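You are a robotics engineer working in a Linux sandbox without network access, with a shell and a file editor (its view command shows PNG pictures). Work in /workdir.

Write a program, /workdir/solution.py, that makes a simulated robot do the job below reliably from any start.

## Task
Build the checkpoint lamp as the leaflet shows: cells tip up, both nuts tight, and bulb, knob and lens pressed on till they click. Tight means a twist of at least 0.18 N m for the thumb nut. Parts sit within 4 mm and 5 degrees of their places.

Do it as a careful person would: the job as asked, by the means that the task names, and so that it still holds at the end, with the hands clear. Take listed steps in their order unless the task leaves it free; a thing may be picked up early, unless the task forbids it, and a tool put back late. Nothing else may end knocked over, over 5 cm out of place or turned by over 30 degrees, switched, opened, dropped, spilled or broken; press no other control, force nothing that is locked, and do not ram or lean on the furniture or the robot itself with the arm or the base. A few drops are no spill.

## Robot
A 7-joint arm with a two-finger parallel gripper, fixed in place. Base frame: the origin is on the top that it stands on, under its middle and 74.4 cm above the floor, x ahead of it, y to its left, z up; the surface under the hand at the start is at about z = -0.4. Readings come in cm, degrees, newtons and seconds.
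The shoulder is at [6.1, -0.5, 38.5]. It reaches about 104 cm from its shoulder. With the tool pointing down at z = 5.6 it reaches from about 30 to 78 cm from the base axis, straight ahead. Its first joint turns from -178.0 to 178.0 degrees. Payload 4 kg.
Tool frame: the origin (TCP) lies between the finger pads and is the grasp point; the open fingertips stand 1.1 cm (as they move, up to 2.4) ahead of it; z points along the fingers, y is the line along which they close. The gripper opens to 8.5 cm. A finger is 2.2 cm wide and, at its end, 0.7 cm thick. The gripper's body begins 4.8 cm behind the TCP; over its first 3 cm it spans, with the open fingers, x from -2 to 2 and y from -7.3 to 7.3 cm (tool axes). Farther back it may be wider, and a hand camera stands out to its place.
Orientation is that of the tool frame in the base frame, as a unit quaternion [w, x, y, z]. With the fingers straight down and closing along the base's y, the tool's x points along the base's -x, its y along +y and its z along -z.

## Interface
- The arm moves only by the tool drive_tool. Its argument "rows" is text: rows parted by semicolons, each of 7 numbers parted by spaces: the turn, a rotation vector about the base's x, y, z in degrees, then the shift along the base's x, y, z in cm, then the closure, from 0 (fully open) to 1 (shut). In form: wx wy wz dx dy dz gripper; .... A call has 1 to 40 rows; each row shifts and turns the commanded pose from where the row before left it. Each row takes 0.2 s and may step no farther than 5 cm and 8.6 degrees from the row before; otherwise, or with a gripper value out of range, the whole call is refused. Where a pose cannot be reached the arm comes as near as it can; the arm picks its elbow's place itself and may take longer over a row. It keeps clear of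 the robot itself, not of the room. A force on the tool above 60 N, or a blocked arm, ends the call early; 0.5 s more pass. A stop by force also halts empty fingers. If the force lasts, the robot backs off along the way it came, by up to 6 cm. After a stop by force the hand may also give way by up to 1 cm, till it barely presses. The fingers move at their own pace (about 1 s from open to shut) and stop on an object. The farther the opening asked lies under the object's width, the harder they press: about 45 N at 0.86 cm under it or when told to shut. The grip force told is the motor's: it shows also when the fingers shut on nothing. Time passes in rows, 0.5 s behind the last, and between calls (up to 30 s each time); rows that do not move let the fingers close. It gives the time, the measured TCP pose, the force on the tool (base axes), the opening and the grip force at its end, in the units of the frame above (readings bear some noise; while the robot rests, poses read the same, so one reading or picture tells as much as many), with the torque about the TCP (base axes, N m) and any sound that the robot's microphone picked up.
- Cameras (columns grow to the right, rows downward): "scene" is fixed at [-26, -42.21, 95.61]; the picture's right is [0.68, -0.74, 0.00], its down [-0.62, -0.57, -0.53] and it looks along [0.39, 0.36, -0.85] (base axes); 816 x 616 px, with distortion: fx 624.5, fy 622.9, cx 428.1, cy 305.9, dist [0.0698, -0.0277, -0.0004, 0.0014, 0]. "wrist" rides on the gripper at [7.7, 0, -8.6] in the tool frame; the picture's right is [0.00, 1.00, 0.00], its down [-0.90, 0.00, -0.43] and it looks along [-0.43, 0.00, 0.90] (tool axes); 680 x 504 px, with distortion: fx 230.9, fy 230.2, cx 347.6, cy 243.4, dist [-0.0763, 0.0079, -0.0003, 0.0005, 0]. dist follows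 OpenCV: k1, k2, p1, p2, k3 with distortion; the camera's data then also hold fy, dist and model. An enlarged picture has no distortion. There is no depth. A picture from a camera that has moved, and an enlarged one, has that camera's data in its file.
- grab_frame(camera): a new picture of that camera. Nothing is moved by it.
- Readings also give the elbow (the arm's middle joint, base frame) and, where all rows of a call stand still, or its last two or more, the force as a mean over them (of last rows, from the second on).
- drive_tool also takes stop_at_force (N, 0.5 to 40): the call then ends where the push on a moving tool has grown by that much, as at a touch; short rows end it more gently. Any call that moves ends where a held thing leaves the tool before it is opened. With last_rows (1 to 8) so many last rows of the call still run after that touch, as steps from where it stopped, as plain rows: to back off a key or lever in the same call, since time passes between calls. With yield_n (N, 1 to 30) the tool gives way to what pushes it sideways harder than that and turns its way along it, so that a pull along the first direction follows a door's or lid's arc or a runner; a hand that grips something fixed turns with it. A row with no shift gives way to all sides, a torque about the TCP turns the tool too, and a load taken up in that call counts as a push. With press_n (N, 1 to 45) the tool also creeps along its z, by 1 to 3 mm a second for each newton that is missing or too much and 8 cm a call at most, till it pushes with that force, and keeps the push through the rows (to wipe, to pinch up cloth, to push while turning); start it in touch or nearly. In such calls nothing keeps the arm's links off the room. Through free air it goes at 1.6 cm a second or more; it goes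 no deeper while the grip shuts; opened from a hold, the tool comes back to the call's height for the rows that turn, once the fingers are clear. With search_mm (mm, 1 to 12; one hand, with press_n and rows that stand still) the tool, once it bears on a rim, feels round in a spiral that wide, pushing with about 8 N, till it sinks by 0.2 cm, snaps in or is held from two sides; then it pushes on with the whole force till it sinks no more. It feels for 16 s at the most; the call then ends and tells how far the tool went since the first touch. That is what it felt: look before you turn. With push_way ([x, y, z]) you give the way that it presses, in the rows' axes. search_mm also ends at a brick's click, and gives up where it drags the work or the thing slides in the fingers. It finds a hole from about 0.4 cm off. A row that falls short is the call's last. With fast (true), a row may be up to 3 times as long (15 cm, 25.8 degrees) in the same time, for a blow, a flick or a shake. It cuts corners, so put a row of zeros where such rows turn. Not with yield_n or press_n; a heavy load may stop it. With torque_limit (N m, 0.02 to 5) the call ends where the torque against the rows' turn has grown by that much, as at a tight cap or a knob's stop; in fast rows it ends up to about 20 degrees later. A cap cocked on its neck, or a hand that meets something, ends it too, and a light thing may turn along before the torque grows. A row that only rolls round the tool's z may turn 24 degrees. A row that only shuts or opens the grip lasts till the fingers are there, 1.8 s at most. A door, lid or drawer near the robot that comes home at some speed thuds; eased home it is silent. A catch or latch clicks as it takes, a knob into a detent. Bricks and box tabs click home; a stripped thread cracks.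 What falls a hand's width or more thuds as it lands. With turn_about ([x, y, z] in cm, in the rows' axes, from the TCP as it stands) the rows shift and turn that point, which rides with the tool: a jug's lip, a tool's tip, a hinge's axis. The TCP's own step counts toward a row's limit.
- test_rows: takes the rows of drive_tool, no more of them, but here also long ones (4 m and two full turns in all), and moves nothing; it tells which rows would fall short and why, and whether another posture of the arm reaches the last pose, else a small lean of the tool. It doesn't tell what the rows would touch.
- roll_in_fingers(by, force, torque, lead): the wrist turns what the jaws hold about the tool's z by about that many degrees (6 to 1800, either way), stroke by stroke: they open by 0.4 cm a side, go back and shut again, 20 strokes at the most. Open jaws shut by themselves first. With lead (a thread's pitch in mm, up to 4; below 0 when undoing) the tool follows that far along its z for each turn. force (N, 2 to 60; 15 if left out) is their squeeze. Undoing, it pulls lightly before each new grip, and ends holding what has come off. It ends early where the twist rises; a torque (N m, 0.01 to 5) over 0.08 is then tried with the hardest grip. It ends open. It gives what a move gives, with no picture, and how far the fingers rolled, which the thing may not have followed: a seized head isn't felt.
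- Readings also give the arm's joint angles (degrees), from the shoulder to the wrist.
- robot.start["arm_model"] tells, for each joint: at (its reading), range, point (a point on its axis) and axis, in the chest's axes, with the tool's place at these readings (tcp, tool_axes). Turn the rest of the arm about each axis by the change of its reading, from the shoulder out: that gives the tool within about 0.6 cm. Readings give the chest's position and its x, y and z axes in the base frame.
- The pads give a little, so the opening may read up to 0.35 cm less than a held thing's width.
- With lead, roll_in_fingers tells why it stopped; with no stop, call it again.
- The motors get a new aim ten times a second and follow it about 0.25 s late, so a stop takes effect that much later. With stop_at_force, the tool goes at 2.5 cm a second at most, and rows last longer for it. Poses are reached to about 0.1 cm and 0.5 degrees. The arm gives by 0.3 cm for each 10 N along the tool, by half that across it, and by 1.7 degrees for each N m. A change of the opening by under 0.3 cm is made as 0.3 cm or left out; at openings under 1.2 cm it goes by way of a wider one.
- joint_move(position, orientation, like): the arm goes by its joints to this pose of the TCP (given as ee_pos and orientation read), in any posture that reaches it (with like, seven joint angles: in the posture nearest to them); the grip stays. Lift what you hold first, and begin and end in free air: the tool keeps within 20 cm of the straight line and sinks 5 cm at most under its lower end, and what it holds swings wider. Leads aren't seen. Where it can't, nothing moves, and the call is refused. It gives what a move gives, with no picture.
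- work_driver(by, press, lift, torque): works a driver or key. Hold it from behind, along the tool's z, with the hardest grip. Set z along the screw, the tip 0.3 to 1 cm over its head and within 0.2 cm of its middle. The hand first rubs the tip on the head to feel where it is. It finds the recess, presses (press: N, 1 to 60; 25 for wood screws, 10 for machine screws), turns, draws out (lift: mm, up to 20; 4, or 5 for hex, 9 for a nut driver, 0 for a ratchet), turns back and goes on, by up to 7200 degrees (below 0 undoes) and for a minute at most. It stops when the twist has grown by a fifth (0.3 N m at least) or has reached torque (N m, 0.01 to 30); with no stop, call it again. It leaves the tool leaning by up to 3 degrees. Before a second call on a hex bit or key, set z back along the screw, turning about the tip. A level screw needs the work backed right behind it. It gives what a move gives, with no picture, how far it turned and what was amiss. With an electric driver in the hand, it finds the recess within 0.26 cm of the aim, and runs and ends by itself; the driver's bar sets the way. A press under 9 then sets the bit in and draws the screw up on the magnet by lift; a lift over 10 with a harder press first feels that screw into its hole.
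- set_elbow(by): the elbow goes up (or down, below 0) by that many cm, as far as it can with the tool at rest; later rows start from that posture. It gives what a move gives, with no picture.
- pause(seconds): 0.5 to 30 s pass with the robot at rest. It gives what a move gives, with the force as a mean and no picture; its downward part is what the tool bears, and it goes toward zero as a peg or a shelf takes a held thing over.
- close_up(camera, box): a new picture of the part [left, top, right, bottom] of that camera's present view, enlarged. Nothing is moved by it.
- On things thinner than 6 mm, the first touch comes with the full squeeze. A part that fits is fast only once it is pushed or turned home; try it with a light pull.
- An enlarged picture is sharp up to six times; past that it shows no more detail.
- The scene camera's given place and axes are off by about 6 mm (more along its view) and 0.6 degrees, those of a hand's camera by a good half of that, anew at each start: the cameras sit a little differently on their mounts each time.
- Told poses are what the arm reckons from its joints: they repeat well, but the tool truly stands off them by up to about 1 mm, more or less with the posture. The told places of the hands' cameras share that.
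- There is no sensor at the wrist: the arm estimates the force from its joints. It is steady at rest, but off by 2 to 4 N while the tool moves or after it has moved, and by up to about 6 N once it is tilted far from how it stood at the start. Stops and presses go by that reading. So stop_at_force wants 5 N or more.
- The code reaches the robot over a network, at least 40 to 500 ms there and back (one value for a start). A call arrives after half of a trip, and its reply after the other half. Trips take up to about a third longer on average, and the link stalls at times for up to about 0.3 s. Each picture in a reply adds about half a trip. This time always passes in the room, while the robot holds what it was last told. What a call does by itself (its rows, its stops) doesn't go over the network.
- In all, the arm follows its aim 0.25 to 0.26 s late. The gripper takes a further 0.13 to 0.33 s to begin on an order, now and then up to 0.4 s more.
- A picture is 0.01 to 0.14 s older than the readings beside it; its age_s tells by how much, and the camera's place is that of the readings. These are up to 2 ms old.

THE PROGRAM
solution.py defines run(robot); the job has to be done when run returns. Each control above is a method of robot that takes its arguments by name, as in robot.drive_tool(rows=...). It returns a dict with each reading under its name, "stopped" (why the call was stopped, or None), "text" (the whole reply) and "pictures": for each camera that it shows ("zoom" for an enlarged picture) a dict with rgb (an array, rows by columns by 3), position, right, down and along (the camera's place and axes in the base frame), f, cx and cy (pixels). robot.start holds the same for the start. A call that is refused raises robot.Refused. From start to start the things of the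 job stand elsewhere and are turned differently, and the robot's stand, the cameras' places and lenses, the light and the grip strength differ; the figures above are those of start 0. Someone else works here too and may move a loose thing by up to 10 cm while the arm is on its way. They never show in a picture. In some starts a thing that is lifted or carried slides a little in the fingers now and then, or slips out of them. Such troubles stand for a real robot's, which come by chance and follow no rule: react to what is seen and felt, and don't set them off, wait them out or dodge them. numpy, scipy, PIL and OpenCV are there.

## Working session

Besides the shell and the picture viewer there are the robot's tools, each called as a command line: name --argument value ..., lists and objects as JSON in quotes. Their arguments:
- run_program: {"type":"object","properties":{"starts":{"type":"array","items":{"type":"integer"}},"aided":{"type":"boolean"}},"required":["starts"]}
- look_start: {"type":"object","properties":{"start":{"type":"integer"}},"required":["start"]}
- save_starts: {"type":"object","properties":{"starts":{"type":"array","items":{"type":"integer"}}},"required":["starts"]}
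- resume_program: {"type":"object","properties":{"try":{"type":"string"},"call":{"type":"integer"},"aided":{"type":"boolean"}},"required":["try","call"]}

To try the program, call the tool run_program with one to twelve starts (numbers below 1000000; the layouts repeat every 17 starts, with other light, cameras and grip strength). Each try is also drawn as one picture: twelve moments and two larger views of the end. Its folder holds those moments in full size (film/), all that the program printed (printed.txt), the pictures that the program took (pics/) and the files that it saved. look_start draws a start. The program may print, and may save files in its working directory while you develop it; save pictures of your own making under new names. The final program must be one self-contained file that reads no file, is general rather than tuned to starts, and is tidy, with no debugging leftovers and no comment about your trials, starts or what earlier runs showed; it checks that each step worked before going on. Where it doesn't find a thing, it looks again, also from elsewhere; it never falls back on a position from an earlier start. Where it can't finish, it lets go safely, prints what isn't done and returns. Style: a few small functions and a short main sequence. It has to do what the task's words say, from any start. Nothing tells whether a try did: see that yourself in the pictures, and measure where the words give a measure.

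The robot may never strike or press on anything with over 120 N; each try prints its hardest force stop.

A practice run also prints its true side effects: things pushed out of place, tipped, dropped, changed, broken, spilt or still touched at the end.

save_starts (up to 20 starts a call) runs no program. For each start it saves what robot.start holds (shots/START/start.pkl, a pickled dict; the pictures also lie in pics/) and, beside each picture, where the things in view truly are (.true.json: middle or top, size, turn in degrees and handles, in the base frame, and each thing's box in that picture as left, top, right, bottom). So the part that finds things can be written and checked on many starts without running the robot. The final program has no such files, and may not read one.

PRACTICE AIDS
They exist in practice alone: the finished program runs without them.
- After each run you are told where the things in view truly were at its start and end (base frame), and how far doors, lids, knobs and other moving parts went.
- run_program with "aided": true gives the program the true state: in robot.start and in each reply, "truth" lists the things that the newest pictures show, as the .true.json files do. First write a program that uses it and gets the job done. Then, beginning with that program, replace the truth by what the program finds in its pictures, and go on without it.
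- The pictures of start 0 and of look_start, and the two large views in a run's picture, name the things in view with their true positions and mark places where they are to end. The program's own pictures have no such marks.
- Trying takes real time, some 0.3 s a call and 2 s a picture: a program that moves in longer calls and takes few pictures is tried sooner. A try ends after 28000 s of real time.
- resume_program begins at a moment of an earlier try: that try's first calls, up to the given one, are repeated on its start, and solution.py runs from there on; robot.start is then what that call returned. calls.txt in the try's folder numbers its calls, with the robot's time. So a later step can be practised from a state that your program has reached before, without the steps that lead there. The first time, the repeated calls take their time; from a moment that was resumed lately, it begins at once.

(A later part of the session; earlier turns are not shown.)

```bash
cd /workdir && sed -n 170,440p src/b.py
```

```text
    def read(self, reply):
        rotation = Rotation.from_quat(np.roll(reply['orientation'], -1))
        self.pose = shift(*reply['ee_pos']) @ turn(*rotation.as_rotvec(degrees=True))
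        self.joints, self.opening = np.array(reply['joint angles']), reply['gripper_width']

    def call(self, control, **arguments):
        """Works one of the robot's controls; tells why it was stopped, if it was."""
        reply = getattr(self.robot, control)(**arguments)
        self.read(reply)
        sounds, stopped = reply['text'].partition('heard:')[2].partition('\n')[0], reply['stopped'] or ''
        self.clicked |= 'snap' in sounds or 'click' in sounds
        if self.held and (self.opening < .3 * self.held.grip_width() or 'left the tool' in stopped):
            self.lost[self.held.kind], self.held = self.pose[:3, 3], None
            raise Failed('it slipped out of the fingers')
        return stopped

    def drive(self, steps, **options):
        rows = [' '.join(f'{value:.4f}' for value in (*step, self.closure)) for step in steps]
        return any(self.call('drive_tool', rows=';'.join(rows[first:first + 40]), **options)
                   for first in range(0, len(rows), 40))

    def steps(self, poses, pace):
        steps = []
        for start, end in zip((self.pose, *poses), poses):
            step = difference(start, end)
            count = int(max(length(step[:3]) / 8.5, length(step[3:]) / pace)) + 1
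            steps += [step / count] * count
        return steps

    def go(self, *poses, pace=3):
        if not all(map(self.is_at, poses)) and self.drive(self.steps(poses, pace)):
            raise Failed('the arm was stopped on its way')

    def swing(self, end):
        """Goes to a pose by the joints, which keeps the elbow up; where that is refused, by rows."""
        last = posture(end[None])[0]
        stations = [(tool_pose(joints), joints) for joints in postures_between(self.joints, last)] + [(end, last)]
        try:
            for pose, joints in stations:
                place, turned = pose[:3, 3], np.roll(Rotation.from_matrix(pose[:3, :3]).as_quat(), 1)
                if self.call('joint_move', position=place.tolist(), orientation=turned.tolist(), like=joints.tolist()):
                    raise Failed('the arm was stopped on its way')
        except self.robot.Refused:
            self.go(*sweep(self.pose, end))

    def feel(self, goal, force=6, pace=.2):
        """Goes toward the goal; tells whether it met something. A true touch stops it twice at one place."""
        for attempt in range(8):
            before = self.pose
            if not self.drive(self.steps([goal], pace), stop_at_force=force):
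                return False
            if attempt and length(difference(before, self.pose)[3:]) < .2:
                break
        return True

    def is_at(self, goal):
        miss = difference(self.pose, goal)
        return length(miss[:3]) < 2 and length(miss[3:]) < .5

    def height_over(self, goal):
        return self.pose[2, 3] - goal[2, 3]

    def raise_elbow(self):
        if abs(self.joints[2]) > 30:
            self.call('set_elbow', by=30)

    def open_to(self, opening):
        self.closure = np.clip(1 - opening / FULL_OPENING, 0, 1)
        self.drive(np.zeros((1, 6)))

    def let_go(self):
        self.held = None
        self.open_to(self.opening + FINGER_ROOM)

    def press(self, force, **options):
        self.drive(np.zeros((10, 6)), press_n=force, push_way=[0, 0, -1], **options)

    def load(self):
        return replace(self.held, pose=self.pose @ self.held.pose)

    def points(self):
        return np.vstack([hand_points(self.opening)] + ([self.held.points()] if self.held else []))


# ---------------------------------------------------------------- the bench

CLUTTER_HEIGHT, LOOK_HEIGHT, KIT_RADIUS = 10.5, 30, 60


def disc(radius):
    return cv2.getStructuringElement(cv2.MORPH_ELLIPSE, (2 * round(radius) + 1,) * 2)


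class Table(Chart):
    """The table's level, where it has been seen, where it is bare, and the grips that proved blocked."""

    def __init__(self):
        super().__init__((20, 0), 100, .25)
        self.level, self.tones, self.blocked = -.5, None, []
        self.seen, self.wooden, self.bare = np.full(self.shape, .02), np.zeros(self.shape), np.zeros(self.shape, bool)

    def footprint(self, *clouds):
        mask = np.zeros(self.shape, np.uint8)
        for points in clouds:
            fill(mask, self.project(points), 1)
        return cv2.dilate(mask, disc(3)) > 0

    def hidden(self, view, parts):
        """Where the parts hide the table from a view."""
        eye = view.eye()
        bundles = [piece.points - eye for part in parts for piece in part.pieces()]
        return self.footprint(*(eye + rays * (self.level - eye[2]) / rays[:, 2:] for rays in bundles))

    def update(self, view, lamp):
        image, seen = self.mosaic([view], self.level)
        warmth = cv2.GaussianBlur((image / COLOUR_WEIGHTS)[..., 1:].sum(2), (0, 0), 2)
        plain = steepness(cv2.GaussianBlur(image, (0, 0), .7)) < .3
        if self.tones is None:
            self.tones = np.percentile(warmth[plain & (seen > .05)], (2, 70))
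        newer = (cv2.erode(seen, disc(3)) > .4 * self.seen) & ~self.hidden(view, lamp)
        self.wooden[newer] = np.interp(warmth[newer], self.tones, (0, 1))
        self.bare[newer] = (plain & (self.wooden > .3))[newer]
        self.seen[newer] = np.maximum(seen, self.seen)[newer]

    def depth(self, mask):
        return cv2.distanceTransform(np.uint8(mask), cv2.DIST_L2, 3) * self.step

    def top(self):
        """The table top without the walls, the leaflet and whatever else is not enclosed by it."""
        labels, _ = ndimage.label(self.depth(self.bare & (self.wooden > .48)) > 1.2)
        surely = (self.wooden > .8) & (length(self.places() - SHOULDER[:2], axis=2) < 55)
        roomy = (labels > 0) & (np.bincount(labels.ravel(), surely.ravel())[labels] * self.step ** 2 > 120)
        labels, _ = ndimage.label(self.depth(ndimage.binary_fill_holes(self.depth(~roomy) < 5)) > 3.6)
        return labels == np.bincount(labels.ravel(), minlength=2)[1:].argmax() + 1

    def lookup(self, layer, points):
        columns, rows = np.clip(np.round(self.project(points)), 0, self.shape[0] - 1).astype(int).T
        return layer[rows, columns].T


class Relief:
    """How high things surely and possibly stand over the table, leaving out the part that is handled."""

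    def __init__(self, table, lamp):
        self.table = table
        solid = np.full(table.shape, table.level, np.float32)
        clouds = [piece.points for part in lamp for piece in part.pieces()] + [corners(box) for box in STAND]
        for points in sorted(clouds, key=lambda points: points[:, 2].max()):
            fill(solid, table.project(points), points[:, 2].max())
        for base in lamp[:1]:
            table.bare |= table.footprint(base.points())
        top, near_robot = table.top(), lathe(None, (22, 0), at=SHOULDER).points[:, :2]
        self.wall_distance = table.depth(table.footprint(np.vstack([table.places()[top][::7], near_robot])))
        clutter, beyond = table.depth(~table.bare), table.depth(~top & (solid <= table.level + .1))
        self.sure = np.maximum(solid, table.level + np.minimum(4 * clutter - 1, 2) + np.minimum(1.5 * beyond, 30))
        self.likely = np.maximum(self.sure, table.level + CLUTTER_HEIGHT * (clutter > .3))
        possible = np.maximum(self.likely, table.level + np.minimum(20 * beyond, 60))
        self.layers = [(cv2.dilate(heights, disc(margin / table.step)), weight) for heights, margin, weight in (
            (self.sure, 0, 10), (self.sure, .5, 2), (self.sure, 1.5, .4), (possible, .25, 2), (possible, 2, .4))]

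    def overlap(self, heights, poses, points):
        placed = moved(poses, points)
        return (self.table.lookup(heights, placed) - placed[..., 2]).max(-1)

    def crowding(self, poses, points):
        """How short of room the elbow, the wrist and these points of the tool are at each pose."""
        joints = (elbow(poses), (wrist(poses) + SHOULDER, 10))
        cost = sum(np.maximum(need - self.table.lookup(self.wall_distance, place), 0) ** 2 for place, need in joints)
        return cost + sum(weight * np.log1p(np.maximum(self.overlap(heights, poses, points), 0))
                          for heights, weight in self.layers)

    def cost(self, poses, points):
        blocked = sum(similarity(poses, grip) for grip in self.table.blocked)
        return strain(poses) + self.crowding(poses, points) + 9 * blocked

    def safe_height(self, poses, points):
        """The tool's height at which these points pass over all that can be passed over."""
        heights = cv2.dilate(self.likely * (self.likely < 50), disc(8))
        return min((poses[:, 2, 3] + self.overlap(heights, poses, points)).max() + 2.5, 40)


class Bench:
    """All that is known: the arm, the camera's mount, the table, the wide views and the lamp so far."""

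    def __init__(self, robot):
        self.arm, self.mount, self.table = Arm(robot), np.eye(4), Table()
        self.views, self.lamp, self.home, self.scale = [], [], None, .97

    def relief(self):
        return Relief(self.table, self.lamp)

    def deck(self):
        """The part that the next one is put on."""
        return [part for part in self.lamp if part.kind in SLABS][-1]

    def picture(self, box):
        reply = self.arm.robot.close_up(camera='wrist', box=[int(value) for value in box])
        view = View(reply['pictures']['zoom'], self.mount)
        for finger in hand_boxes(self.arm.opening)[:10]:
            view.hide(moved(self.arm.pose, corners(finger)))
        view.clear = cv2.erode(view.clear, disc(view.f / 100))
        return view

    def close_view(self, part, margin=1.5):
        lens = self.arm.robot.start['pictures']['wrist']
        local = moved(inverse(self.arm.pose @ CAMERA), part.points())
        rays = local[:, :2] / np.maximum(local[:, 2:], 3)
        pixels = rays / (1 - lens['dist'][0] * (rays ** 2).sum(1))[:, None] * lens['f'] + (lens['cx'], lens['cy'])
        size = np.array(lens['rgb'].shape[1::-1])
        share = np.clip(((np.ptp(pixels, axis=0) + 2 * margin * lens['f'] / local[:, 2].mean()) / size).max(), .2, 1)
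        corner = np.clip((pixels.min(0) + pixels.max(0) - share * size) / 2, 0, (1 - share) * size)
        view = self.picture([*corner, *corner + share * size])
        if self.arm.held and self.arm.held.kind is not part.kind:
            view.hide(self.arm.load().points())
        return view

    def wide_views(self):
        views = [self.picture(box) for box in ((0, 0, 420, 311), (260, 0, 680, 311))]
        for view in views:
            if self.arm.held:
                view.hide(self.arm.load().points())
            self.table.update(view, self.lamp)
        self.views = [view for view in self.views if length(view.eye() - views[0].eye()) > 12] + views
        return views

    def forget(self, points):
        """Blanks what the kept views show round these points, because it has changed."""
        for view in self.views:
            view.hide(points)

    def travel(self, goal):
        """Up, across over everything, and down to the goal; the last way down feels for obstacles."""
        arm = self.arm
        way = np.concatenate([[arm.pose], *route(arm.pose, goal)])
        safe = self.relief().safe_height(way, arm.points())
        start, end = (within_reach(at_height(pose, max(safe, pose[2, 3]))) for pose in (arm.pose, goal))
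        arm.go(start)
        arm.raise_elbow()
        for stretch in route(start, end):
            if not arm.is_at(stretch[-1]):
                arm.swing(stretch[-1])
        if not arm.is_at(goal):
            arm.feel(goal, 10, pace=1)
        if not arm.is_at(goal):
            self.table.blocked.append(goal)
            raise Failed('the arm did not get there')

    def approach(self, pose):
        """Goes to a pose to look from, or as near to it from the robot's side of the lamp as the walls allow."""
        relief, points = self.relief(), self.arm.points()
        way = (from_polar(bearing(self.lamp[0].middle())[0], 25, 0) - pose)[:2, 3]
        shares = np.linspace(0, 1, 16)
        poses = [shift(*share * way) @ pose for share in shares]
        poses = np.array([within_reach(at_height(pose, max(pose[2, 3], relief.safe_height(pose[None], points))))
                          for pose in poses])
        self.travel(poses[np.argmin(relief.crowding(poses, points) + shares * length(way) / 8)])

    def look_over(self, point):
        heading, radius = bearing(point)
        heading, radius = np.clip(heading, -120, 100), np.clip(radius - 8, 29 if heading > 70 else 22, 68)
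        self.approach(within_reach(from_polar(heading, radius, LOOK_HEIGHT, 0, reaching_lean(radius))))
        return self.wide_views()

    def look_at(self, part, tool, distance=22, slant=20):
        """A close view of the part, with the hand turned like the given tool pose."""
        self.approach(viewpoint(part, tool, distance, slant, self.arm.held))
        return self.close_view(part)


def above(part, roll=0):
    return from_polar(*bearing(part.middle()), LOOK_HEIGHT, roll=roll)
```

```bash
cd /workdir && sed -n 440,675p src/b.py
```

```text
    return from_polar(*bearing(part.middle()), LOOK_HEIGHT, roll=roll)


def viewpoint(part, tool, distance, slant, held=None):
    """The tool's pose from which the camera sees the part at that slant, past the fingers and their load."""
    limit = 40 if not held else -6 if held.kind in (COVER, LENS) else 5
    angle = np.clip(np.degrees(np.arcsin(tool[2, 0])) + slant, -8, limit)
    place = part.middle() - tool[:3, :3] @ (CAMERA[:3, 3] + distance * turn(y=-angle)[:3, 2])
    return shift(*place - tool[:3, 3]) @ tool


# ---------------------------------------------------------------- looking for parts

CLOSE_SCORE, SURE_SCORE, GOOD_SCORE, FAIR_SCORE = .38, .34, .25, .17
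HAVE_LOOKALIKES = (CELL, NUT, KNOB)
HANDY_SPOTS = np.array([from_polar(*polar, 0)[:3, 3] for polar in product(range(-100, 93, 8), range(32, 60, 5))])


def find(views, kind, scale, level, centre, radius, allowed, tips=(0,)):
    """The best match for a part that rests at this level in one of these ways, or None."""
    found = []
    for tipped in tips:
        shapes = resting_ways(kind, scale, level, tipped)
        near = [seed for seed in seeds(views, shapes, centre, radius) if apart(seed.middle(), centre) < radius]
        for seed in list(filter(allowed, near))[:6]:
            found += [measure(views, way) for way in likely_ways(views, seed)]
    return best_of(found)


def find_loose(bench, views, kind, centre, radius, ruled_out=()):
    """The best match on the table; a part that has fallen may also lie any way up, or on the lamp."""
    table, deck = bench.table, bench.deck()
    off_table = table.depth(~table.top())
    taken = [*ruled_out, *(part.middle() for part in bench.lamp[bench.lamp.index(deck):] if part.kind is not BASE)]

    def is_new(part):
        return all(apart(part.middle(), spot) > 2 for spot in taken)

    def is_over_lamp(part):
        return (np.abs(moved(inverse(deck.pose), part.middle())[0, :2]) < (10.5, 6)).all()

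    def is_on_lamp(part):
        return is_new(part) and is_over_lamp(part)

    def is_on_table(part):
        return is_new(part) and not is_over_lamp(part) and table.lookup(off_table, part.points()).min() < 2

    if kind not in bench.arm.lost or kind is COVER:
        return find(views, kind, bench.scale, table.level, centre, radius, is_on_table, [90 * (kind is BULB)])
    deck_level = deck.at(0, 0, BASE_DECK if deck.kind is BASE else COVER_DECK)[2, 3]
    return best_of(find(views, kind, bench.scale, level, centre, radius, allowed, kind.rests)
                   for level, allowed in ((table.level, is_on_table), (deck_level, is_on_lamp)))


def unseen_spots(table, views, centre, radius, visited):
    """The places of the table round the centre that none of these views shows well."""
    chart = Chart(centre, radius, 4)
    grid = np.dstack([chart.places(), np.zeros(chart.shape)])
    seen = np.max([sight(view, grid) for view in views], axis=0)
    inside = (table.lookup(table.depth(table.top()), grid) > 4) & (apart(grid, centre) < radius)
    return [spot for spot in grid[inside & (seen < .35)]
            if abs(bearing(spot)[0]) < 115 and all(apart(spot, old) > 12 for old in visited)]


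def side_spot(table, spot):
    """A second place to look from: about 15 cm off the first, with open table between it and the spot."""
    heading, radius = bearing(spot)
    baseline = apart(HANDY_SPOTS, from_polar(heading, max(radius, 30), 0)[:3, 3])
    room = np.minimum(table.depth(table.top()), 15) + np.minimum(table.depth(table.bare), 4)
    openness = table.lookup(room, HANDY_SPOTS) + table.lookup(room, (HANDY_SPOTS + 2 * spot) / 3)
    return HANDY_SPOTS[np.argmax(openness - (baseline - 15) ** 2 / 4)]


def confirm(bench, guess):
    """The part at a guessed place as new views from two sides show it, or None. Small fallen parts get a close look."""
    kind, spot = guess.kind, guess.middle()
    views = bench.look_over(side_spot(bench.table, spot)) + bench.look_over(spot)
    part = find_loose(bench, views, kind, spot, 4)
    if not part or part.score < GOOD_SCORE:
        return None
    doubtful = kind in HAVE_LOOKALIKES and part.score < SURE_SCORE
    if kind in bench.arm.lost and (doubtful or kind in (NUT, KNOB)):
        bench.arm.open_to(FULL_OPENING)
        closer = way_up([bench.look_at(part, above(part, roll), 20, 35) for roll in (-50, 50)], part)
        if closer.score > CLOSE_SCORE:
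            return closer
    return None if doubtful else part


def locate(bench, kind):
    """Goes to the likeliest places for a loose part, then to places that this search has not seen yet."""
    centre, older = bench.lamp[0].middle(), bench.views[:-2]
    last_seen = bench.arm.lost.get(kind, centre)
    radius = max(KIT_RADIUS, apart(last_seen, centre) + 20)
    ruled_out, visited = [], []
    for _ in range(24):
        newer = [view for view in bench.views if view not in older]
        guess = find_loose(bench, newer if visited else bench.views, kind, centre, radius, ruled_out)
        if guess and guess.score > FAIR_SCORE:
            if part := confirm(bench, guess):
                return part
            ruled_out.append(guess.middle())
        elif spots := unseen_spots(bench.table, newer, centre, radius - 10, visited):
            visited.append(min(spots, key=lambda spot: apart(spot, last_seen)))
            bench.look_over(visited[-1])
        else:
            break
    bench.arm.lost[kind] = last_seen
    raise Failed('it is nowhere to be seen')


def survey(bench):
    """Rises over everything, looks round and finds the base."""
    arm = bench.arm
    heading = bearing(arm.pose[:3, 3])[0]
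    arm.go(at_height(arm.pose, 45))
    arm.go(shift(*from_polar(heading, 34, 45)[:3, 3] - arm.pose[:3, 3]) @ arm.pose)
    for side in (1, 0, -1):
        arm.swing(from_polar(np.copysign(25, heading) * side, 28, 45))
        bench.wide_views()
    shapes = resting_ways(BASE, bench.scale, bench.table.level, 0)
    found = []
    for seed in seeds(bench.views, shapes, (35, 0), 55)[:4]:
        found.append(fit(best_views(bench.views, seed)[:1], seed, [X, Y, Z, YAW], reaches=(1, .6, .4, .2, .1)))
    if not found:
        raise Failed('the base is nowhere to be seen')
    bench.lamp = [best_of(found)]


def calibrate(bench):
    """Views the base from all sides; that gives the camera's mount, the kit's size and the table's level."""
    base = bench.lamp[0]
    views = bench.look_over(base.middle())
    base = fit(bench.views, base, [X, Y, Z, YAW, SIZE], reaches=(1, 1, .6, .4))
    bench.table.bare |= bench.table.hidden(views[0], [base])
    relief, rolls = bench.relief(), np.arange(-150, 151, 10)
    for wish, tilt, distance in ((-90, 0, 20), (-90, 30, 26), (-90, -30, 24), (0, 0, 21), (90, -30, 24),
                                 (90, 30, 26), (90, 0, 20), (140, 0, 30)):
        tools = [above(base, roll) @ turn(y=tilt) for roll in rolls]
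        poses = np.array([within_reach(viewpoint(base, tool, distance, 8)) for tool in tools])
        costs = relief.cost(poses, hand_points(FULL_OPENING)) + np.abs(rolls - wish) / 20
        if costs.min() < 20:
            views.append(bench.look_at(base, poses[costs.argmin()], distance, 8))
    base = fit(views, base, [X, Y, Z, YAW, SIZE, *MOUNT], reaches=(1.5, 1, 1, .6, .4, .25, .15, .1, .1))
    if base.score < .45:
        raise Failed('the base could not be measured')
    bench.lamp, bench.scale, bench.table.level = [base], base.scale, base.pose[2, 3]


def sight_lamp(bench, roll=0):
    """Measures where the lamp stands now; looks for it from above if it has been moved."""
    for enough in (.55, .45, .35):
        deck = bench.deck()
        others = [part for part in bench.lamp if part is not deck]
        view = bench.look_at(deck, above(deck, roll), 26, 8)
        found = fit([view], deck, [X, Y, YAW], others, reaches=(2, 1.5, 1, 1, .5, .3, .15, .1))
        settled = found.score > enough
        if not settled:
            views = bench.look_over(deck.middle())
            found = find(views, deck.kind, bench.scale, deck.pose[2, 3], deck.middle(), 15, None)
            if not found or found.score < FAIR_SCORE:
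                continue
            found = found if found.pose[:3, 0] @ deck.pose[:3, 0] > 0 else swivelled(found, 180)
        bench.lamp = [replace(part, pose=found.pose @ inverse(deck.pose) @ part.pose) for part in bench.lamp]
        if settled:
            return
    raise Failed('the lamp could not be measured')


# ---------------------------------------------------------------- picking and placing

DETOUR_COST, MOST_SLIDE = 8, 1.3
Plan = namedtuple('Plan', 'cost part pick put')


def grips(part):
    """Tool poses that pinch the part, clear of its shoulder and of what it rests on.

    There is one array of them for each angle between the tool and the part.
    """
    hold, axis = part.kind.hold, part.pose[:3, 2]
    centre, ahead = part.grip_point() @ turn(x=hold.cant), fingertip(part.grip_width())
    room = centre[2, 3] - part.lowest() - .17
    for tilt in hold.tilts:
        poses = []
        for spin in hold.spins:
            pose = centre @ turn(z=spin) @ DOWN @ turn(y=tilt)
            lean, cant, steep = pose[2, 0], abs(pose[2, 1]), -pose[2, 2]
            if steep > .35 and cant < .1:
                across = lean * (.55 if room > .8 else 1)
                spare = room - abs(lean) * (1.1 - abs(across))
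                tip = pose @ shift(across, 0, min(hold.depth * part.scale, spare / steep))
                lowest = moved(inverse(part.pose) @ tip, np.array([(-1.1, 0, 0), (1.1, 0, 0)]))[:, 2].min()
                poses.append(shift(*axis * max(hold.shoulder * part.scale + .2 - lowest, 0)) @ tip @ shift(z=-ahead))
        if poses:
            yield np.array(poses)


def makeshift_holds(part):
    """Other ways to pinch a fallen part: the lens by its rim, anything else by its two ends."""
    if part.kind is LENS:
        return [Hold(.3, .55, 1.6, offset=side, spins=(0, 180), tilts=range(145, 216, 5)) for side in (4.1, -4.1)]
    size = max(piece.points[:, 2].max() for piece in part.kind.pieces)
    return [Hold(size / 2, size, part.kind.hold.depth, cant=90, spins=(0, 180))]


def open_hand(part):
    return hand_points(part.grip_width() + FINGER_ROOM)


def plans(relief, part, goals, extra=0):
    """For each way to hold the part: the best tool poses to pick it and to put it at one of the goals."""
    is_round = part.kind not in SLABS and not (part.kind.hold.offset or part.kind.hold.cant)
    for picks in grips(part):
        costs = relief.cost(picks, open_hand(part))
        for k in np.argsort(costs)[:1 if is_round else None]:
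            hold = inverse(part.pose) @ picks[k]
            puts = goals @ turn(z=-is_round * np.degrees(np.arctan2(hold[0, 1], -hold[1, 1]))) @ hold
            more = relief.cost(puts, open_hand(part)) + extra
            yield Plan(costs[k] + more.min(), part, picks[k], puts[more.argmin()])


def cheapest(options):
    return min(options, key=lambda plan: plan.cost, default=Plan(np.inf, None, None, None))


def seats(bench, kind, spot):
    """The poses in which a part may be let go at a spot of the lamp; the cover's pin has to be within reach."""
    seat = shift(z=kind.drop) @ bench.deck().at(*spot)
    if kind is COVER:
        handy = min(NEAREST + 2, bearing(seat[:3, 3])[1])
        return np.array([way for way in (seat, seat @ turn(z=180)) if bearing((way @ shift(*PIN))[:3, 3])[1] > handy])
    return np.array([seat @ turn(z=spin) for spin in kind.hold.spins])


def prospects(relief, part, places, goals):
```

```bash
cd /workdir && cat src/a.py
```

```text
"""Builds the checkpoint lamp: cells, cover, thumb nuts, reflector ring, bulb, knob and lens.

Parts are found by matching drawings of them to the wrist camera's pictures and measured by
their edges. Lengths are in cm and angles in degrees; a pose is a 4 x 4 matrix in the base frame.
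"""
from collections import namedtuple
from contextlib import suppress
from dataclasses import dataclass, replace
from itertools import product

import cv2
import numpy as np
from scipy import ndimage, optimize
from scipy.spatial.transform import Rotation


class Failed(Exception):
    """A step could not be done."""


# ---------------------------------------------------------------- poses

inverse, length = np.linalg.inv, np.linalg.norm


def shift(x=0, y=0, z=0):
    pose = np.eye(4)
    pose[:3, 3] = x, y, z
    return pose


def turn(x=0, y=0, z=0):
    pose = np.eye(4)
    pose[:3, :3] = cv2.Rodrigues(np.radians([x, y, z]))[0]
    return pose


def moved(pose, points):
    return points @ np.swapaxes(pose[..., :3, :3], -1, -2) + pose[..., None, :3, 3]


def difference(start, end):
    """The turn and the shift, in base axes, that lead from one pose to another."""
    rotation = Rotation.from_matrix(end[:3, :3] @ start[:3, :3].T)
    return np.r_[rotation.as_rotvec(degrees=True), end[:3, 3] - start[:3, 3]]


def apart(points, point):
    """The level distance."""
    return length((points - point)[..., :2], axis=-1)


# ---------------------------------------------------------------- the kit

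# Colours as they differ from the table's: log brightness, log red/green, log green/blue.
YELLOW, OCHRE, ORANGE, RED = (.05, .12, .7), (-.7, .15, .45), (-.25, .5, .55), (-.3, .55, -.1)
WHITE, GREY, BLACK, HOLE = (.35, -.09, -.22), (.15, -.05, -.13), (-.7, -.05, -.15), (-1.3, -.1, -.25)
BLUE, LEMON, MAROON, BROWN = (-.45, -.08, -.3), (.35, 0, .2), (-1.4, .55, -.1), (-.9, .6, .55)

Piece = namedtuple('Piece', 'colour points')


def lathe(colour, *profile, at=(0, 0)):
    """A convex turned piece, from pairs of radius and height."""
    circle = np.exp(2j * np.pi * np.arange(48) / 48)
    rims = [np.c_[at[0] + r * circle.real, at[1] + r * circle.imag, [h] * 48] for r, h in profile]
    return Piece(colour, np.vstack(rims))


def slab(colour, x, y, *heights):
    return Piece(colour, np.array(list(product((-x, x), (-y, y), heights))))


@dataclass
class Hold:
    """Where the fingers pinch a part, how far their tips reach past that point, and how the hand may be turned."""
    height: float
    width: float
    depth: float
    shoulder: float = -np.inf
    offset: float = 0
    cant: float = 0
    spins: tuple = tuple(range(0, 360, 10))
    tilts: tuple = tuple(range(-180, 180, 5))


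@dataclass(eq=False)
class Kind:
    """A part at its nominal size, upright, with the origin in the middle of its foot.

    It goes into its seat by its entry, falls the last of that by its drop, and can rest tipped by these angles.
    """
    name: str
    pieces: list
    hold: Hold = None
    entry: float = 0
    drop: float = 0
    rests: tuple = (0, 90, 180)


BASE_DECK, COVER_DECK = 4.9, 3.33
BORES = list(product((-2.8, 2.8), (-2.7, 2.7)))
STUDS = [(-8, 0), (8, 0)]
PIN = (5.5, -4.25)

BASE = Kind('base', [slab(BLACK, 12, 7.5, .3, .8), slab(OCHRE, 10.5, 6, 1.2, BASE_DECK),
                     slab(YELLOW, 10.5, 6, BASE_DECK),
                     *[lathe(OCHRE, (1.72, BASE_DECK), at=at) for at in BORES],
                     *[lathe(GREY, (.32, 8.23), (.32, 9.6), (.2, 10), at=at) for at in STUDS]],
            Hold(4.2, 5.15, .8, spins=(46, 134, 226, 314)))
COVER = Kind('cover', [slab(OCHRE, 10.5, 6, 0, 3.33), slab(YELLOW, 10.5, 6, 3.33),
                       *[lathe(HOLE, (.43, 3.33), at=at) for at in STUDS],
                       lathe(BLACK, (3.91, 3.33), (3.91, 3.96)), lathe(OCHRE, (3.45, 3.96)),
                       lathe(GREY, (.26, 4.43), at=PIN), lathe(BLACK, (1.49, 3.33), (1.49, 5.76)),
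                       lathe(HOLE, (.62, 5.76))],
             Hold(4.7, 2.98, 1.05, shoulder=COVER_DECK), entry=5.1)
CELL = Kind('cell', [lathe(BLUE, (1.67, 0), (1.67, 4.1)), lathe(GREY, (1.67, 4.1), (1.67, 5.6)),
                     lathe(WHITE, (1.6, 5.7))],
            Hold(4.8, 3.3, 1.2), entry=3.1)
NUT = Kind('thumb nut', [lathe(BLACK, (.8, 0), (.8, .55)), lathe(BLACK, (1.33, .55), (1.33, 1.5), (1.23, 1.6)),
                         lathe(HOLE, (.33, 1.6)), lathe(HOLE, (.33, 0))],
           Hold(1.05, 2.66, .7), entry=1.77, rests=(0, 46, 90, 180))
RING = Kind('reflector ring', [lathe(GREY, (2.8, .9), (1.9, 1.8)), lathe(WHITE, (1.9, 1.8)),
                               lathe(BLACK, (1.58, 1.8))],
            Hold(.55, 5.6, .4), entry=2.43, drop=.7)
BULB = Kind('bulb', [lathe(GREY, (.57, 0), (.57, 1.2)), lathe(WHITE, (1.1, 1.2), (1.1, 2.25)),
                     *[lathe(LEMON, (1.11, h), (1.11, h + .55)) for h in (2.25, 3.2, 4.15)],
                     *[lathe(WHITE, (1.11, h), (1.11, h + .4)) for h in (2.8, 3.75)],
                     lathe(WHITE, (1.1, 4.7), (1.1, 5.12), (.82, 5.4))],
            Hold(3.9, 2.2, .8), entry=1.2)
KNOB = Kind('knob', [lathe(RED, (.84, 0), (.8, 1.55), (.65, 1.7)), lathe(MAROON, (.32, 0))],
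            Hold(1.1, 1.65, .6), entry=1.1)
LENS = Kind('lens', [lathe(ORANGE, (4.35, 0), (4.27, 7.44), (3.75, 8.08)), lathe(BLACK, (1.38, 8.08), (1.38, 10)),
                     lathe(BROWN, (4.05, 0))],
            Hold(9.1, 2.8, .8, shoulder=8.08), entry=.63, rests=(0, 90, 141))
STUD = Kind('stud', [lathe(GREY, (.32, 0), (.32, 1.37), (.2, 1.77))])
SLABS = (BASE, COVER)


@dataclass(eq=False)
class Part:
    kind: Kind
    pose: np.ndarray
    scale: float
    score: float = 0

    def pieces(self):
        return [Piece(colour, moved(self.pose, points * self.scale)) for colour, points in self.kind.pieces]

    def points(self):
        return np.vstack([piece.points for piece in self.pieces()])

    def middle(self):
        points = self.points()
        return (points.min(0) + points.max(0)) / 2

    def lowest(self):
        return min(self.pose[2, 3], self.points()[:, 2].min())

    def tipped(self):
        """0 for a part that stands, 90 for one on its side and 180 for one on its head."""
        return round(np.degrees(np.arccos(np.clip(self.pose[2, 2], -1, 1))))

    def is_lying(self):
        return 0 < self.tipped() < 180

    def is_oblong(self):
        return self.kind in SLABS or self.is_lying()

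    def at(self, x, y, z):
        return self.pose @ shift(*np.multiply((x, y, z), self.scale))

    def held_by(self, hold):
        return replace(self, kind=replace(self.kind, hold=hold))

    def grip_width(self):
        return self.kind.hold.width * self.scale

    def grip_point(self):
        return self.at(0, self.kind.hold.offset, self.kind.hold.height)


def resting(kind, scale, level, tipped, yaw):
    """The part resting at a level, tipped and turned by these angles, with its middle over the origin."""
    part = Part(kind, turn(z=yaw) @ turn(y=tipped), scale)
    lowest = part.points()[:, 2].min() if tipped else 0
    return replace(part, pose=shift(*-part.middle()[:2], level - lowest) @ part.pose)


def resting_ways(kind, scale, level, tipped):
    """The resting part in all the turns that look different."""
    yaws = range(0, 360, 15) if 0 < tipped < 180 else range(0, 180, 10) if kind in SLABS else [0]
    return [resting(kind, scale, level, tipped, yaw) for yaw in yaws]


# ---------------------------------------------------------------- pictures

COLOUR_WEIGHTS = np.array([1, 3, 1.7], np.float32)
TO_COLOUR = np.array([[1 / 3, 1, 0], [1 / 3, -1, 1], [1 / 3, 0, -1]], np.float32) * COLOUR_WEIGHTS


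class View:
    """An enlarged wrist picture. All views share one mount: the camera's pose against its told one."""

    def __init__(self, picture, mount):
        axes = np.array([picture['right'], picture['down'], picture['along']]).T
        self.told = shift(*picture['position']) @ turn(*Rotation.from_matrix(axes).as_rotvec(degrees=True))
        self.mount, self.f, self.centre = mount, picture['f'], (picture['cx'], picture['cy'])
        self.light = cv2.GaussianBlur(np.float32(picture['rgb']) + 12, (0, 0), 1)
        self.image = np.log(self.light) @ TO_COLOUR
        self.clear = np.pad(np.ones(np.subtract(self.image.shape[:2], 4), np.uint8), 2)

    def camera(self):
        return self.told @ self.mount

    def eye(self):
        return self.camera()[:3, 3]

    def project(self, points):
        local = moved(inverse(self.camera()), points)
        return local[:, :2] / np.maximum(local[:, 2:], 1) * self.f + self.centre

    def hide(self, points):
        fill(self.clear, self.project(points), 0)


def fill(canvas, pixels, value):
    hull = cv2.convexHull(np.float32(pixels))
    cv2.fillConvexPoly(canvas, np.int32(np.round(hull * 16)), float(value), shift=4)


def draw(parts, eye, project, shape):
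    """For each pixel the number of the piece that is seen there, or -1. The parts stand on one axis."""
    clouds = [piece.points for part in parts for piece in part.pieces()]
    levels = [(points - eye) @ parts[0].pose[:3, 2] for points in clouds]
    canvas = np.full(shape, -1, np.int16)
    for k in np.argsort([k / 100 - max(level.min(), -level.max()) for k, level in enumerate(levels)]):
        fill(canvas, project(clouds[k]), k)
    return canvas


def sample(image, pixels):
    mode = cv2.INTER_CUBIC if image.ndim == 3 else cv2.INTER_NEAREST
    return cv2.remap(image, np.float32(pixels), None, mode)


def steepness(image):
    return length(cv2.morphologyEx(image, cv2.MORPH_GRADIENT, np.ones((3, 3))), axis=2)


def with_edges(image):
    return np.dstack([image, .8 * cv2.blur(np.tanh(2 * steepness(image)), (3, 3))])


def likeness(image, pieces, drawing, window):
    """For each place of a drawing in an image, how well the two agree within the window; 1 at best."""
    def correlate(picture, kernel):
        return cv2.matchTemplate(picture, kernel, cv2.TM_CCORR)

    colours = with_edges(np.float32([piece.colour for piece in pieces] + [(0, 0, 0)])[drawing] * COLOUR_WEIGHTS)
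    colours = (colours - colours[window].mean(0)) * window[..., None]
    window = np.float32(window)
    spread = correlate((image ** 2).sum(2), window)
    spread -= sum(correlate(channel, window) ** 2 for channel in cv2.split(image)) / window.sum()
    expected = (colours ** 2).sum() + 1e-6
    return correlate(image, colours) / np.sqrt(expected * (np.abs(spread) + expected / 10))


def surround(drawing):
    """The drawn pixels and a margin round them."""
    drawn = drawing >= 0
    return cv2.distanceTransform(np.uint8(~drawn), cv2.DIST_L2, 3) < .25 * np.sqrt(drawn.sum())


def resemblance(view, part, others=(), slack=0):
    """How like the part a view looks, and by how many pixels the part has to shift, within the slack, for that."""
    pieces = [piece for thing in (part, *others) for piece in thing.pieces()]
    pixels = view.project(part.points())
    step = np.ptp(pixels, axis=0).max() / 40
    corner = (pixels.min(0) + pixels.max(0)) / 2 - 30 * step
    drawing = draw([part, *others], view.eye(), lambda points: (view.project(points) - corner) / step, (61, 61))
    window = surround(drawing) & (sample(view.clear, corner + step * np.mgrid[:61, :61].T) > 0)
    if not window.any():
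        return 0, (0, 0)
    image = sample(view.image, corner + step * np.mgrid[-slack:61 + slack, -slack:61 + slack].T)
    _, best, _, where = cv2.minMaxLoc(likeness(with_edges(image), pieces, drawing, window))
    return best, step * np.subtract(where, slack)


class Chart:
    """A square grid over the table."""

    def __init__(self, centre, radius, step):
        self.corner, self.step = np.subtract(centre[:2], radius), step
        self.shape = (int(2 * radius / step) + 1,) * 2

    def project(self, points):
        return (points[..., :2] - self.corner) / self.step

    def places(self):
        return self.corner + self.step * np.indices(self.shape).T

    def mosaic(self, views, level):
        """The views laid onto one level, and how well each place is seen."""
        total, weights = np.zeros((*self.shape, 3), np.float32), np.full(self.shape, 1e-9, np.float32)
        points = np.c_[self.places().reshape(-1, 2), np.full(weights.size, level)]
        for view in views:
            weight = sight(view, points.reshape(*self.shape, 3))
            total += weight[..., None] * sample(view.image, view.project(points).reshape(*self.shape, 2))
            weights += weight
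        return total / weights[..., None], weights


def sight(view, points):
    """How well a view shows a grid of points: best from near, from above and away from its borders."""
    rays = view.eye() - points
    distance = length(rays, axis=2)
    border = cv2.distanceTransform(view.clear, cv2.DIST_L2, 3)
    border = sample(border, view.project(points.reshape(-1, 3)).reshape(*distance.shape, 2))
    return np.float32(np.minimum(border / 30, 1) ** 2 * (rays[..., 2] / distance) ** 4 * (50 / distance) ** 2)


# ---------------------------------------------------------------- measuring by edges

Edges = namedtuple('Edges', 'view points normals pixels weights')
X, Y, Z, ROLL, PITCH, YAW, SIZE = range(7)
MOUNT = list(range(7, 13))
LEEWAY = np.array([2, 2, 2, 20, 20, 20, .05, .4, .4, .4, .4, .4, .4])


def outline(view, points):
    """Evenly spaced points on the contour of a convex piece, and their outward normals in the picture."""
    pixels = view.project(points)
    hull = cv2.convexHull(np.float32(pixels), returnPoints=False)[:, 0]
    hull = np.r_[hull, hull[0]]
    sides = np.diff(pixels[hull], axis=0)
    way = np.r_[0, np.cumsum(length(sides, axis=1) + 1e-9)]
    count = int(np.clip(way[-1] / 5, 12, 120))
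    marks = (np.arange(count) + .5) * way[-1] / count
    side = np.searchsorted(way, marks) - 1
    normals = sides[side][:, ::-1] * (1, -1) / np.diff(way)[side, None]
    return np.array([np.interp(marks, way, column) for column in points[hull].T]).T, normals


def find_edges(view, part, others, reach):
    """The picture's edges that lie within reach of the part's visible contours."""
    contours = [outline(view, piece.points) for piece in part.pieces()]
    owner = np.concatenate([[k] * len(contour[0]) for k, contour in enumerate(contours)])
    points, normals = map(np.vstack, zip(*contours))
    per_cm = view.f / length(view.eye() - part.middle())
    span = max(2.5, reach * per_cm)
    offsets = np.arange(-span - 2, span + 2.1, .5)
    pixels = view.project(points)
    lines = pixels[:, None] + normals[:, None] * offsets[:, None]
    drawing = draw([part, *others], view.eye(), view.project, view.clear.shape)
    visible = (sample(drawing, (pixels - 1.5 * normals)[None])[0] == owner) & sample(view.clear, lines).all(1)
    profiles = sample(view.light, lines)
    profiles = profiles / (profiles.mean(1, keepdims=True) + 1) @ TO_COLOUR
    contrast = length(profiles[:, 2:] - profiles[:, :-2], axis=2)
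    peak = np.argmax((contrast * np.exp(-.7 * (offsets[1:-1] / span) ** 2))[:, 2:-2], axis=1) + 2
    before, top, after = (contrast[np.arange(len(peak)), peak + k] for k in (-2, 0, 2))
    offset = offsets[peak + 1] + np.clip((after - before) / np.maximum(4 * top - 2 * (before + after), 1e-6), -1, 1)
    found = pixels + normals * offset[:, None]
    own = moved(inverse(part.pose), points) / part.scale
    return Edges(view, own[visible], normals[visible] / span, found[visible], np.clip(top[visible] / .05, 0, 1) ** 2)


def misses(edges, part):
    """How far each edge lies from its contour, as a share of the reach."""
    return np.concatenate([((e.view.project(moved(part.pose, e.points * part.scale)) - e.pixels) * e.normals).sum(1)
                           for e in edges])


def fit(views, part, free, others=(), reaches=(.5, .3, .15, .1)):
    """The part adjusted in the free ways till it meets the edges; its score is the share that it meets."""
    mount, middle = views[0].mount.copy(), shift(*part.middle())

    def adjusted(values):
        change = np.zeros(len(LEEWAY))
        change[free] = values * LEEWAY[free]
        views[0].mount[:] = mount @ shift(*change[7:10]) @ turn(*change[10:])
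        pose = shift(*change[:3]) @ middle @ turn(*change[3:6]) @ inverse(middle) @ part.pose
        return Part(part.kind, pose, part.scale + change[SIZE])

    values, unit = np.zeros(len(free)), np.eye(len(free))
    for reach in reaches:
        edges = [find_edges(view, adjusted(values), others, reach) for view in views]
        strength = np.concatenate([e.weights for e in edges])
        miss = misses(edges, adjusted(values))
        slopes = np.array([misses(edges, adjusted(values + 1e-4 * step)) - miss for step in unit]) / 1e-4
        step = np.zeros(len(free))
        for spread in (1, .5, .25, .25, .25):
            weighted = slopes * strength / (spread ** 2 + (miss + step @ slopes) ** 2)
            step = -np.linalg.solve(weighted @ slopes.T + unit, weighted @ miss + values)
        values += step
    result = adjusted(values)
    met = strength * np.exp(-(misses(edges, result) / .5) ** 2)
    return replace(result, score=met.sum() / (len(met) + 3))


# ---------------------------------------------------------------- finding

def seeds(views, shapes, centre, radius):
    """Rough poses at which a mosaic of the views looks like one of these shapes seen from above."""
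    size = length(np.ptp(shapes[0].points()[:, :2], axis=0))
    chart = Chart(centre, radius + size, np.clip(size / 40, .2, .5))
    stencil = Chart((0, 0), round(.7 * size / chart.step) * chart.step, chart.step)
    heights = [piece.points[:, 2].mean() for piece in shapes[0].pieces()]
    drawing = draw(shapes[:1], (0, 0, 100), stencil.project, stencil.shape)
    image, seen = chart.mosaic(views, np.median(np.take(heights, drawing[drawing >= 0])))
    image, scores = with_edges(image), []
    for shape in shapes:
        drawing = draw([shape], (0, 0, 100), stencil.project, stencil.shape)
        scores.append(likeness(image, shape.pieces(), drawing, surround(drawing)))
    best, which = np.max(scores, axis=0), np.argmax(scores, axis=0)
    peaks = np.argwhere((best == ndimage.maximum_filter(best, stencil.shape[0] // 2)) & (best > .2))
    found = []
    for row, column in sorted(peaks, key=lambda peak: -best[tuple(peak)])[:25]:
        shape = shapes[which[row, column]]
        place = chart.corner - stencil.corner + chart.step * np.array([column, row])
        found.append(replace(shape, pose=shift(*place) @ shape.pose, score=best[row, column]))
    return found


def best_views(views, part):
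    """The views that show the part best, from up to three sides."""
    quality = np.array([sight(view, part.middle()[None, None]).item() for view in views])
    best = []
    for k in np.argsort(-quality):
        if quality[k] >= .1 * quality.max() and all(length(views[k].eye() - view.eye()) > 5 for view in best):
            best.append(views[k])
    return best[:3]


def snap(view, part):
    """The part shifted level to where the view looks most like it."""
    score, pixels = resemblance(view, part, slack=14)
    ends = view.project(part.middle() + np.eye(3) * (1, 1, 0))
    return replace(part, pose=shift(*pixels @ np.linalg.pinv(ends[:2] - ends[2])) @ part.pose, score=score)


def measure(views, part, others=()):
    """The part fitted to the best views, scored by its edges and its colours."""
    views = best_views(views, part)
    part = fit(views, part, [X, Y] + [YAW] * part.is_oblong(), others)
    return replace(part, score=part.score * np.mean([resemblance(view, part, others)[0] for view in views]))


def swivelled(part, angle):
    return replace(part, pose=shift(*part.middle()) @ turn(z=angle) @ shift(*-part.middle()) @ part.pose)


def likely_ways(views, seed):
    """The ways in which the part at a seed may be turned."""
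    if not seed.is_lying():
        return [swivelled(seed, angle) for angle in (0, 6, -6, 180, 186, 174)] if seed.is_oblong() else [seed]
    view = best_views(views, seed)[0]
    ways = [snap(view, swivelled(seed, angle)) for angle in range(0, 360, 15)]
    return [seed, swivelled(seed, 180), best_of(ways), ways[ways.index(best_of(ways)) - 12]]


def way_up(views, part):
    """The part in the resting pose that best fits these close views and the level that it rests on."""
    found = []
    for tipped in part.kind.rests:
        for way in resting_ways(part.kind, part.scale, part.lowest(), tipped):
            way = snap(views[0], replace(way, pose=shift(*part.middle()[:2]) @ way.pose))
            found.append(measure(views, fit(views, way, [X, Y, Z] + [YAW] * way.is_oblong())))
    return max(found, key=lambda way: way.score - abs(way.lowest() - part.lowest()))


def best_of(parts):
    return max(filter(None, parts), key=lambda part: part.score, default=None)
```

```bash
cd /workdir && cat src/hooks.py src/drops.py build.sh dev/mkresume.py dev/lg.sh; diff <(cat src/a.py src/b.py src/hooks.py) solution.py; ls; ls tries 2>/dev/null | tail -20
```

```text
# ======== development hooks
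import time as _t, pickle as _pk, traceback as _tb, os as _os
np.set_printoptions(precision=2, suppress=True, linewidth=200)
_LOG = open('log.txt', 'w'); _S = dict(n=0, t0=_t.time(), k=0, depth=0, clock=0)
def log(*a): print(f"[{_S['n']} {_S['clock']:.0f}s]", *a, file=_LOG, flush=True)
def _d(x):
    if isinstance(x, Part): return f"<{x.kind.name} {x.pose[:3,3]} z{x.pose[:3,2].round(3).tolist()} yaw{np.degrees(np.arctan2(x.pose[1,0],x.pose[0,0])):.1f} s{x.scale:.3f} sc{x.score:.2f}>"
    if isinstance(x, Plan): return 'none' if x.pick is None else f"<plan {x.cost:.1f}{' ENDS' * bool(x.part.kind.hold.cant) + ' RIM' * bool(x.part.kind.hold.offset)} {to_polar(x.pick).round().tolist()} {to_polar(x.put).round().tolist()}>"
    if isinstance(x, Kind): return x.name
    if isinstance(x, np.ndarray) and x.shape == (4, 4): return f"{x[:3,3]}{to_polar(x)[3:].round(1).tolist()}"
    if isinstance(x, (np.ndarray, tuple, float, int, str, bool)): return str(x)[:90]
    return ''
def _wrap(name):
    f = globals()[name]
    def g(*a, **k):
        try: r = f(*a, **k)
        except Failed as e: log(name, 'FAILED', e); raise
        log(name, *[_d(x) for x in a if isinstance(x, Kind)], '->', _d(r)); return r
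    globals()[name] = g
for _n in 'push_on_top find_loose locate cheapest pick cover_in_hand stud_offset aim insert calibrate better_place slide_base inspect sight_lamp recover'.split():
    if _n in globals(): _wrap(_n)
_vi = View.__init__
def _vinit(self, picture, mount): _vi(self, picture, mount); self.rgb = picture['rgb']; self.n = _S['n']
View.__init__ = _vinit
_fit = fit
def fit(views, part, free, *a, **k):
    r = _fit(views, part, free, *a, **k)
    if views[-1].f > 420 or len(free) > 3 or (len(views) == 1 and part.kind in (BASE, COVER) and views[0].n == _S['n']):
        if not _S.get('quiet'): log('  fit', _d(r), 'd', difference(part.pose, r.pose), ('mount %s' % difference(np.eye(4), views[0].mount)) if len(free) > 8 else '')
        v = views[-1]; im = np.ascontiguousarray(np.uint8(v.rgb)[..., ::-1]); im[v.clear == 0] //= 2
        for p in r.pieces(): cv2.polylines(im, [np.int32(cv2.convexHull(np.float32(v.project(p.points))) * 16)], True, (0, 255, 0), 1, cv2.LINE_AA, 4)
        cv2.imwrite(f"fit{v.n:04d}_{part.kind.name.split()[-1]}.jpg", im)
    return r
_wu = way_up
def way_up(*a):
    _S['quiet'] = True; r = _wu(*a); _S['quiet'] = False; log('way_up', _d(r)); return r
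_me = measure
def measure(views, part, *a):
    r = _me(views, part, *a)
    if len(views) == 1: log('  measure', part.kind.name, 'score %.2f' % r.score)
    return r
class _Robot:
    def __init__(s, r): s.r = r; s.start = r.start; s.Refused = r.Refused
    def __getattr__(s, name):
        def call(**k):
            
            try: r = getattr(s.r, name)(**k)
            except s.Refused as e: log('   . REFUSED', name, np.round(k.get('position', 0)), np.round(k.get('like', 0)), str(e)[:40]); raise
            _S['n'] += 1; _S['clock'] = r.get('clock', _S['clock'])
            if 'ee_pos' in r and name != 'close_up':
                std = ('clock', 'ee_pos', 'orientation', 'contact_f', 'ft_t', 'gripper_', 'joint', 'elbow', 'chest', 'mean force', 'truth')
                log('   .', name[:5], k['rows'].count(';') + 1 if 'rows' in k else '', *[f'{a[:6]}={b}' for a, b in k.items() if a in ('stop_at_force', 'press_n', 'search_mm', 'by', 'torque')], r['ee_pos'], 'F', r['contact_force'], 'Tz', r['ft_torque'][2], 'w', r['gripper_width'], 'q', [round(q) for q in r['joint angles']], ' / '.join(l[:170] for l in r['text'].split('\n') if not l.startswith(std)).replace('the force on the tool changed by as much as was asked; the commanded pose now lies on the row\'s line, as far along as the tool got', 'TOUCH'))
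            bn = _S.get('bench')
            if r.get('truth'): _S['truth'] = r['truth']
            if name == 'close_up' and r.get('truth') and bn and _S.get('kind') in bn.arm.lost: _pk.dump((r['truth'], bn.arm.pose, bn.arm.opening, {**r['pictures']['zoom'], 'rgb': cv2.imencode('.png', np.uint8(r['pictures']['zoom']['rgb']))[1]}), open(f"view{_S['n']:04d}.pkl", 'wb'))
            if name == 'close_up' and r.get('truth') and bn and bn.arm.held:
                m = bn.arm.load().middle(); t = min(r['truth'], key=lambda t: length(t['centre'] - m) if 'centre' in t else 99)
                log('  TRUE', t['name'], 'off', t['centre'] - m, 'tool', bn.arm.pose[:3, :3].T @ (t['centre'] - m), 'tilt', t.get('tilt'), 'yaw', t.get('yaw'), _d(bn.arm.load())[-30:])
            return r
        return call
_bi = Bench.__init__
def _binit(self, robot): _bi(self, robot); _S['bench'] = self
Bench.__init__ = _binit
def _map(tag):
    b = _S['bench']; r = b.relief(); im = np.uint8(np.clip(np.dstack([r.layers[3][0] * 6, r.sure * 12, ~b.table.bare * 160]), 0, 255))
    cv2.imwrite(f'map{_S["n"]:04d}_{tag}.png', im.transpose(1, 0, 2)[::-1, ::-1][100:560])
_inst = install
def install(bench, kind, *a):
    _S['kind'] = kind
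    _map(kind.name.split()[-1]); log('==== install', kind.name, 'real', round(_t.time() - _S['t0']), 'cpu', round(_t.process_time()))
    _pk.dump(dict(mount=bench.mount, scale=bench.scale, level=bench.table.level, warm=None, wooden=np.uint8(bench.table.wooden * 255), bare=np.packbits(bench.table.bare), lamp=[(p.kind.name, p.pose) for p in bench.lamp]), open(f"state{_S['n']:04d}.pkl", 'wb'))
    return _inst(bench, kind, *a)
STEPS = [(s[0], install if s[1] is _inst else s[1], *s[2:]) for s in STEPS]
_loc = locate
def locate(bench, kind):
    p = _loc(bench, kind); m = p.middle()
    t = min(_S.get('truth') or [{}], key=lambda t: length(t['centre'] - m) if 'centre' in t else 99)
    if t: log('  LOCATED', kind.name, 'tipped', p.tipped(), 'score %.2f' % p.score, 'true', t['name'], 'tilt', t.get('tilt'), 'off', t['centre'] - m)
    return p
import builtins as _b; _print = _b.print
def print(*a, **k):
    if 'file' not in k:
        log('PRINT', *a); a = (_S['n'], *a)
        if 'DROP' in a[1]: return
    _print(*a, **k)
_run = run
def run(robot):
    try: _run(_Robot(robot))
    except Exception: log(_tb.format_exc()); print(_tb.format_exc()[-300:])
    log('end real', round(_t.time() - _S['t0']), 'cpu', round(_t.process_time()))
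# ---- dev only: let each kind fall once from a lift, shorten the rest
_fetch, _todo = fetch, {CELL: 2, COVER: 1, NUT: 2, RING: 1, BULB: 1, KNOB: 1, LENS: 1}
def fetch(bench, kind, spot):
    r = _fetch(bench, kind, spot)
    if _todo[kind] and _S.get('last') != (kind, spot):
        _todo[kind] -= 1; _S['last'] = (kind, spot); arm = bench.arm
        arm.go(within_reach(shift(z=8) @ arm.pose)); arm.closure = 1 - (arm.opening + 1.2) / FULL_OPENING
        arm.lost[kind], arm.held = arm.pose[:3, 3], None
        arm.drive([(0, 0, 0, 0, 0, 1.8)] * 4)
        raise Failed('DROP')
    return r
def _short(bench):
    arm = bench.arm; w, arm.held = arm.opening, None; arm.call('roll_in_fingers', by=700, force=15, torque=.3, lead=2.5); arm.open_to(w + FINGER_ROOM)
STEPS = [(*s[:-1], _short) if s[-1] is screw_tight else s for k, s in enumerate(STEPS) if k not in (3, 4)]
_persist = persist
def persist(bench, name, *a):
    ok = _persist(bench, name, *a)
    if not ok: print('GAVE UP', name)
    return ok or name in ('cell', 'thumb nut', 'reflector ring', 'bulb', 'knob')
#!/bin/sh
# solution.py = clean source + development hooks + optional extra line
cat src/a.py src/b.py src/hooks.py > solution.py; [ -n "$1" ] && echo "$1" >> solution.py; python3 -m py_compile solution.py
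import sys,pickle,glob,zlib,base64,numpy as np
d,n,step=sys.argv[1:4]; st=pickle.load(open(f'/workdir/runs/{d}/state{int(n):04d}.pkl','rb')); st['wooden']=st['wooden']//32*32+16
print(f'''
import zlib as _z, base64 as _64
_st = _pk.loads(_z.decompress(_64.b64decode({base64.b64encode(zlib.compress(pickle.dumps(st),9))!r})))
def _restore(b):
    K = {{k.name: k for k in (BASE, COVER, CELL, NUT, RING, BULB, KNOB, LENS)}}; t = b.table
    b.mount[:] = _st['mount']; b.scale = _st['scale']; t.level = _st['level']
    b.lamp = [Part(K[n], p, b.scale) for n, p in _st['lamp']]; b.home = b.lamp[0].pose
    b.arm.robot.start['pictures'] = b.arm.robot.grab_frame(camera='wrist')['pictures']
    b.arm.closure = 1 - b.arm.opening / FULL_OPENING
    t.wooden = _st['wooden'] / 255; t.bare = np.unpackbits(_st['bare'])[:801 * 801].reshape(801, 801) > 0
    for side in (-25, 0, 25): b.travel(from_polar(side, 28, 45)); b.wide_views()
    {"b.arm.lost[%s] = np.array([%s, %s, 0.])" % tuple(sys.argv[4:7]) if len(sys.argv)>4 else ""}
_run2 = run
def run(robot):
    global STEPS
    if robot.start['clock'] > 1: STEPS = [('restore', _restore)] + STEPS[{step}:]
    _run2(robot)
''')
#!/bin/bash
# lg.sh RUN START FROM TO [width]
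awk -v a=$3 -v b=$4 '{n=substr($1,2)+0} n>=a&&n<=b' /workdir/runs/$1_start$2/log.txt | sed -E 's/ +/ /g; s/, /,/g; s/ z\[-?0.0,-?0.0,1.0\]//; s/ s0\.9[0-9]+//; s/ [0-9]+s\]/]/; s/ \. / /; s/out of reach,approached as far as the arm can/OOR/; s/stopped in row/STOP/; s/stops so far.*//' | cut -c1-${5:-200}
1578a1579,1585
> def _run(robot):
>     arm = Arm(robot); width = arm.opening; top = arm.pose; base = shift(z=-.42) @ top
>     for k in range(30):
>         s = arm.call("roll_in_fingers", by=140 if k else 70, force=15, torque=.35, lead=1.25)
>         if s: break
>         arm.closure = 1 - arm.opening / FULL_OPENING
>         arm.go(base @ turn(z=-70))
__pycache__
build.sh
data
dev
m.png
m2.png
m3.png
mont.py
old
pics
runs
shots
solution.py
src
start0
```

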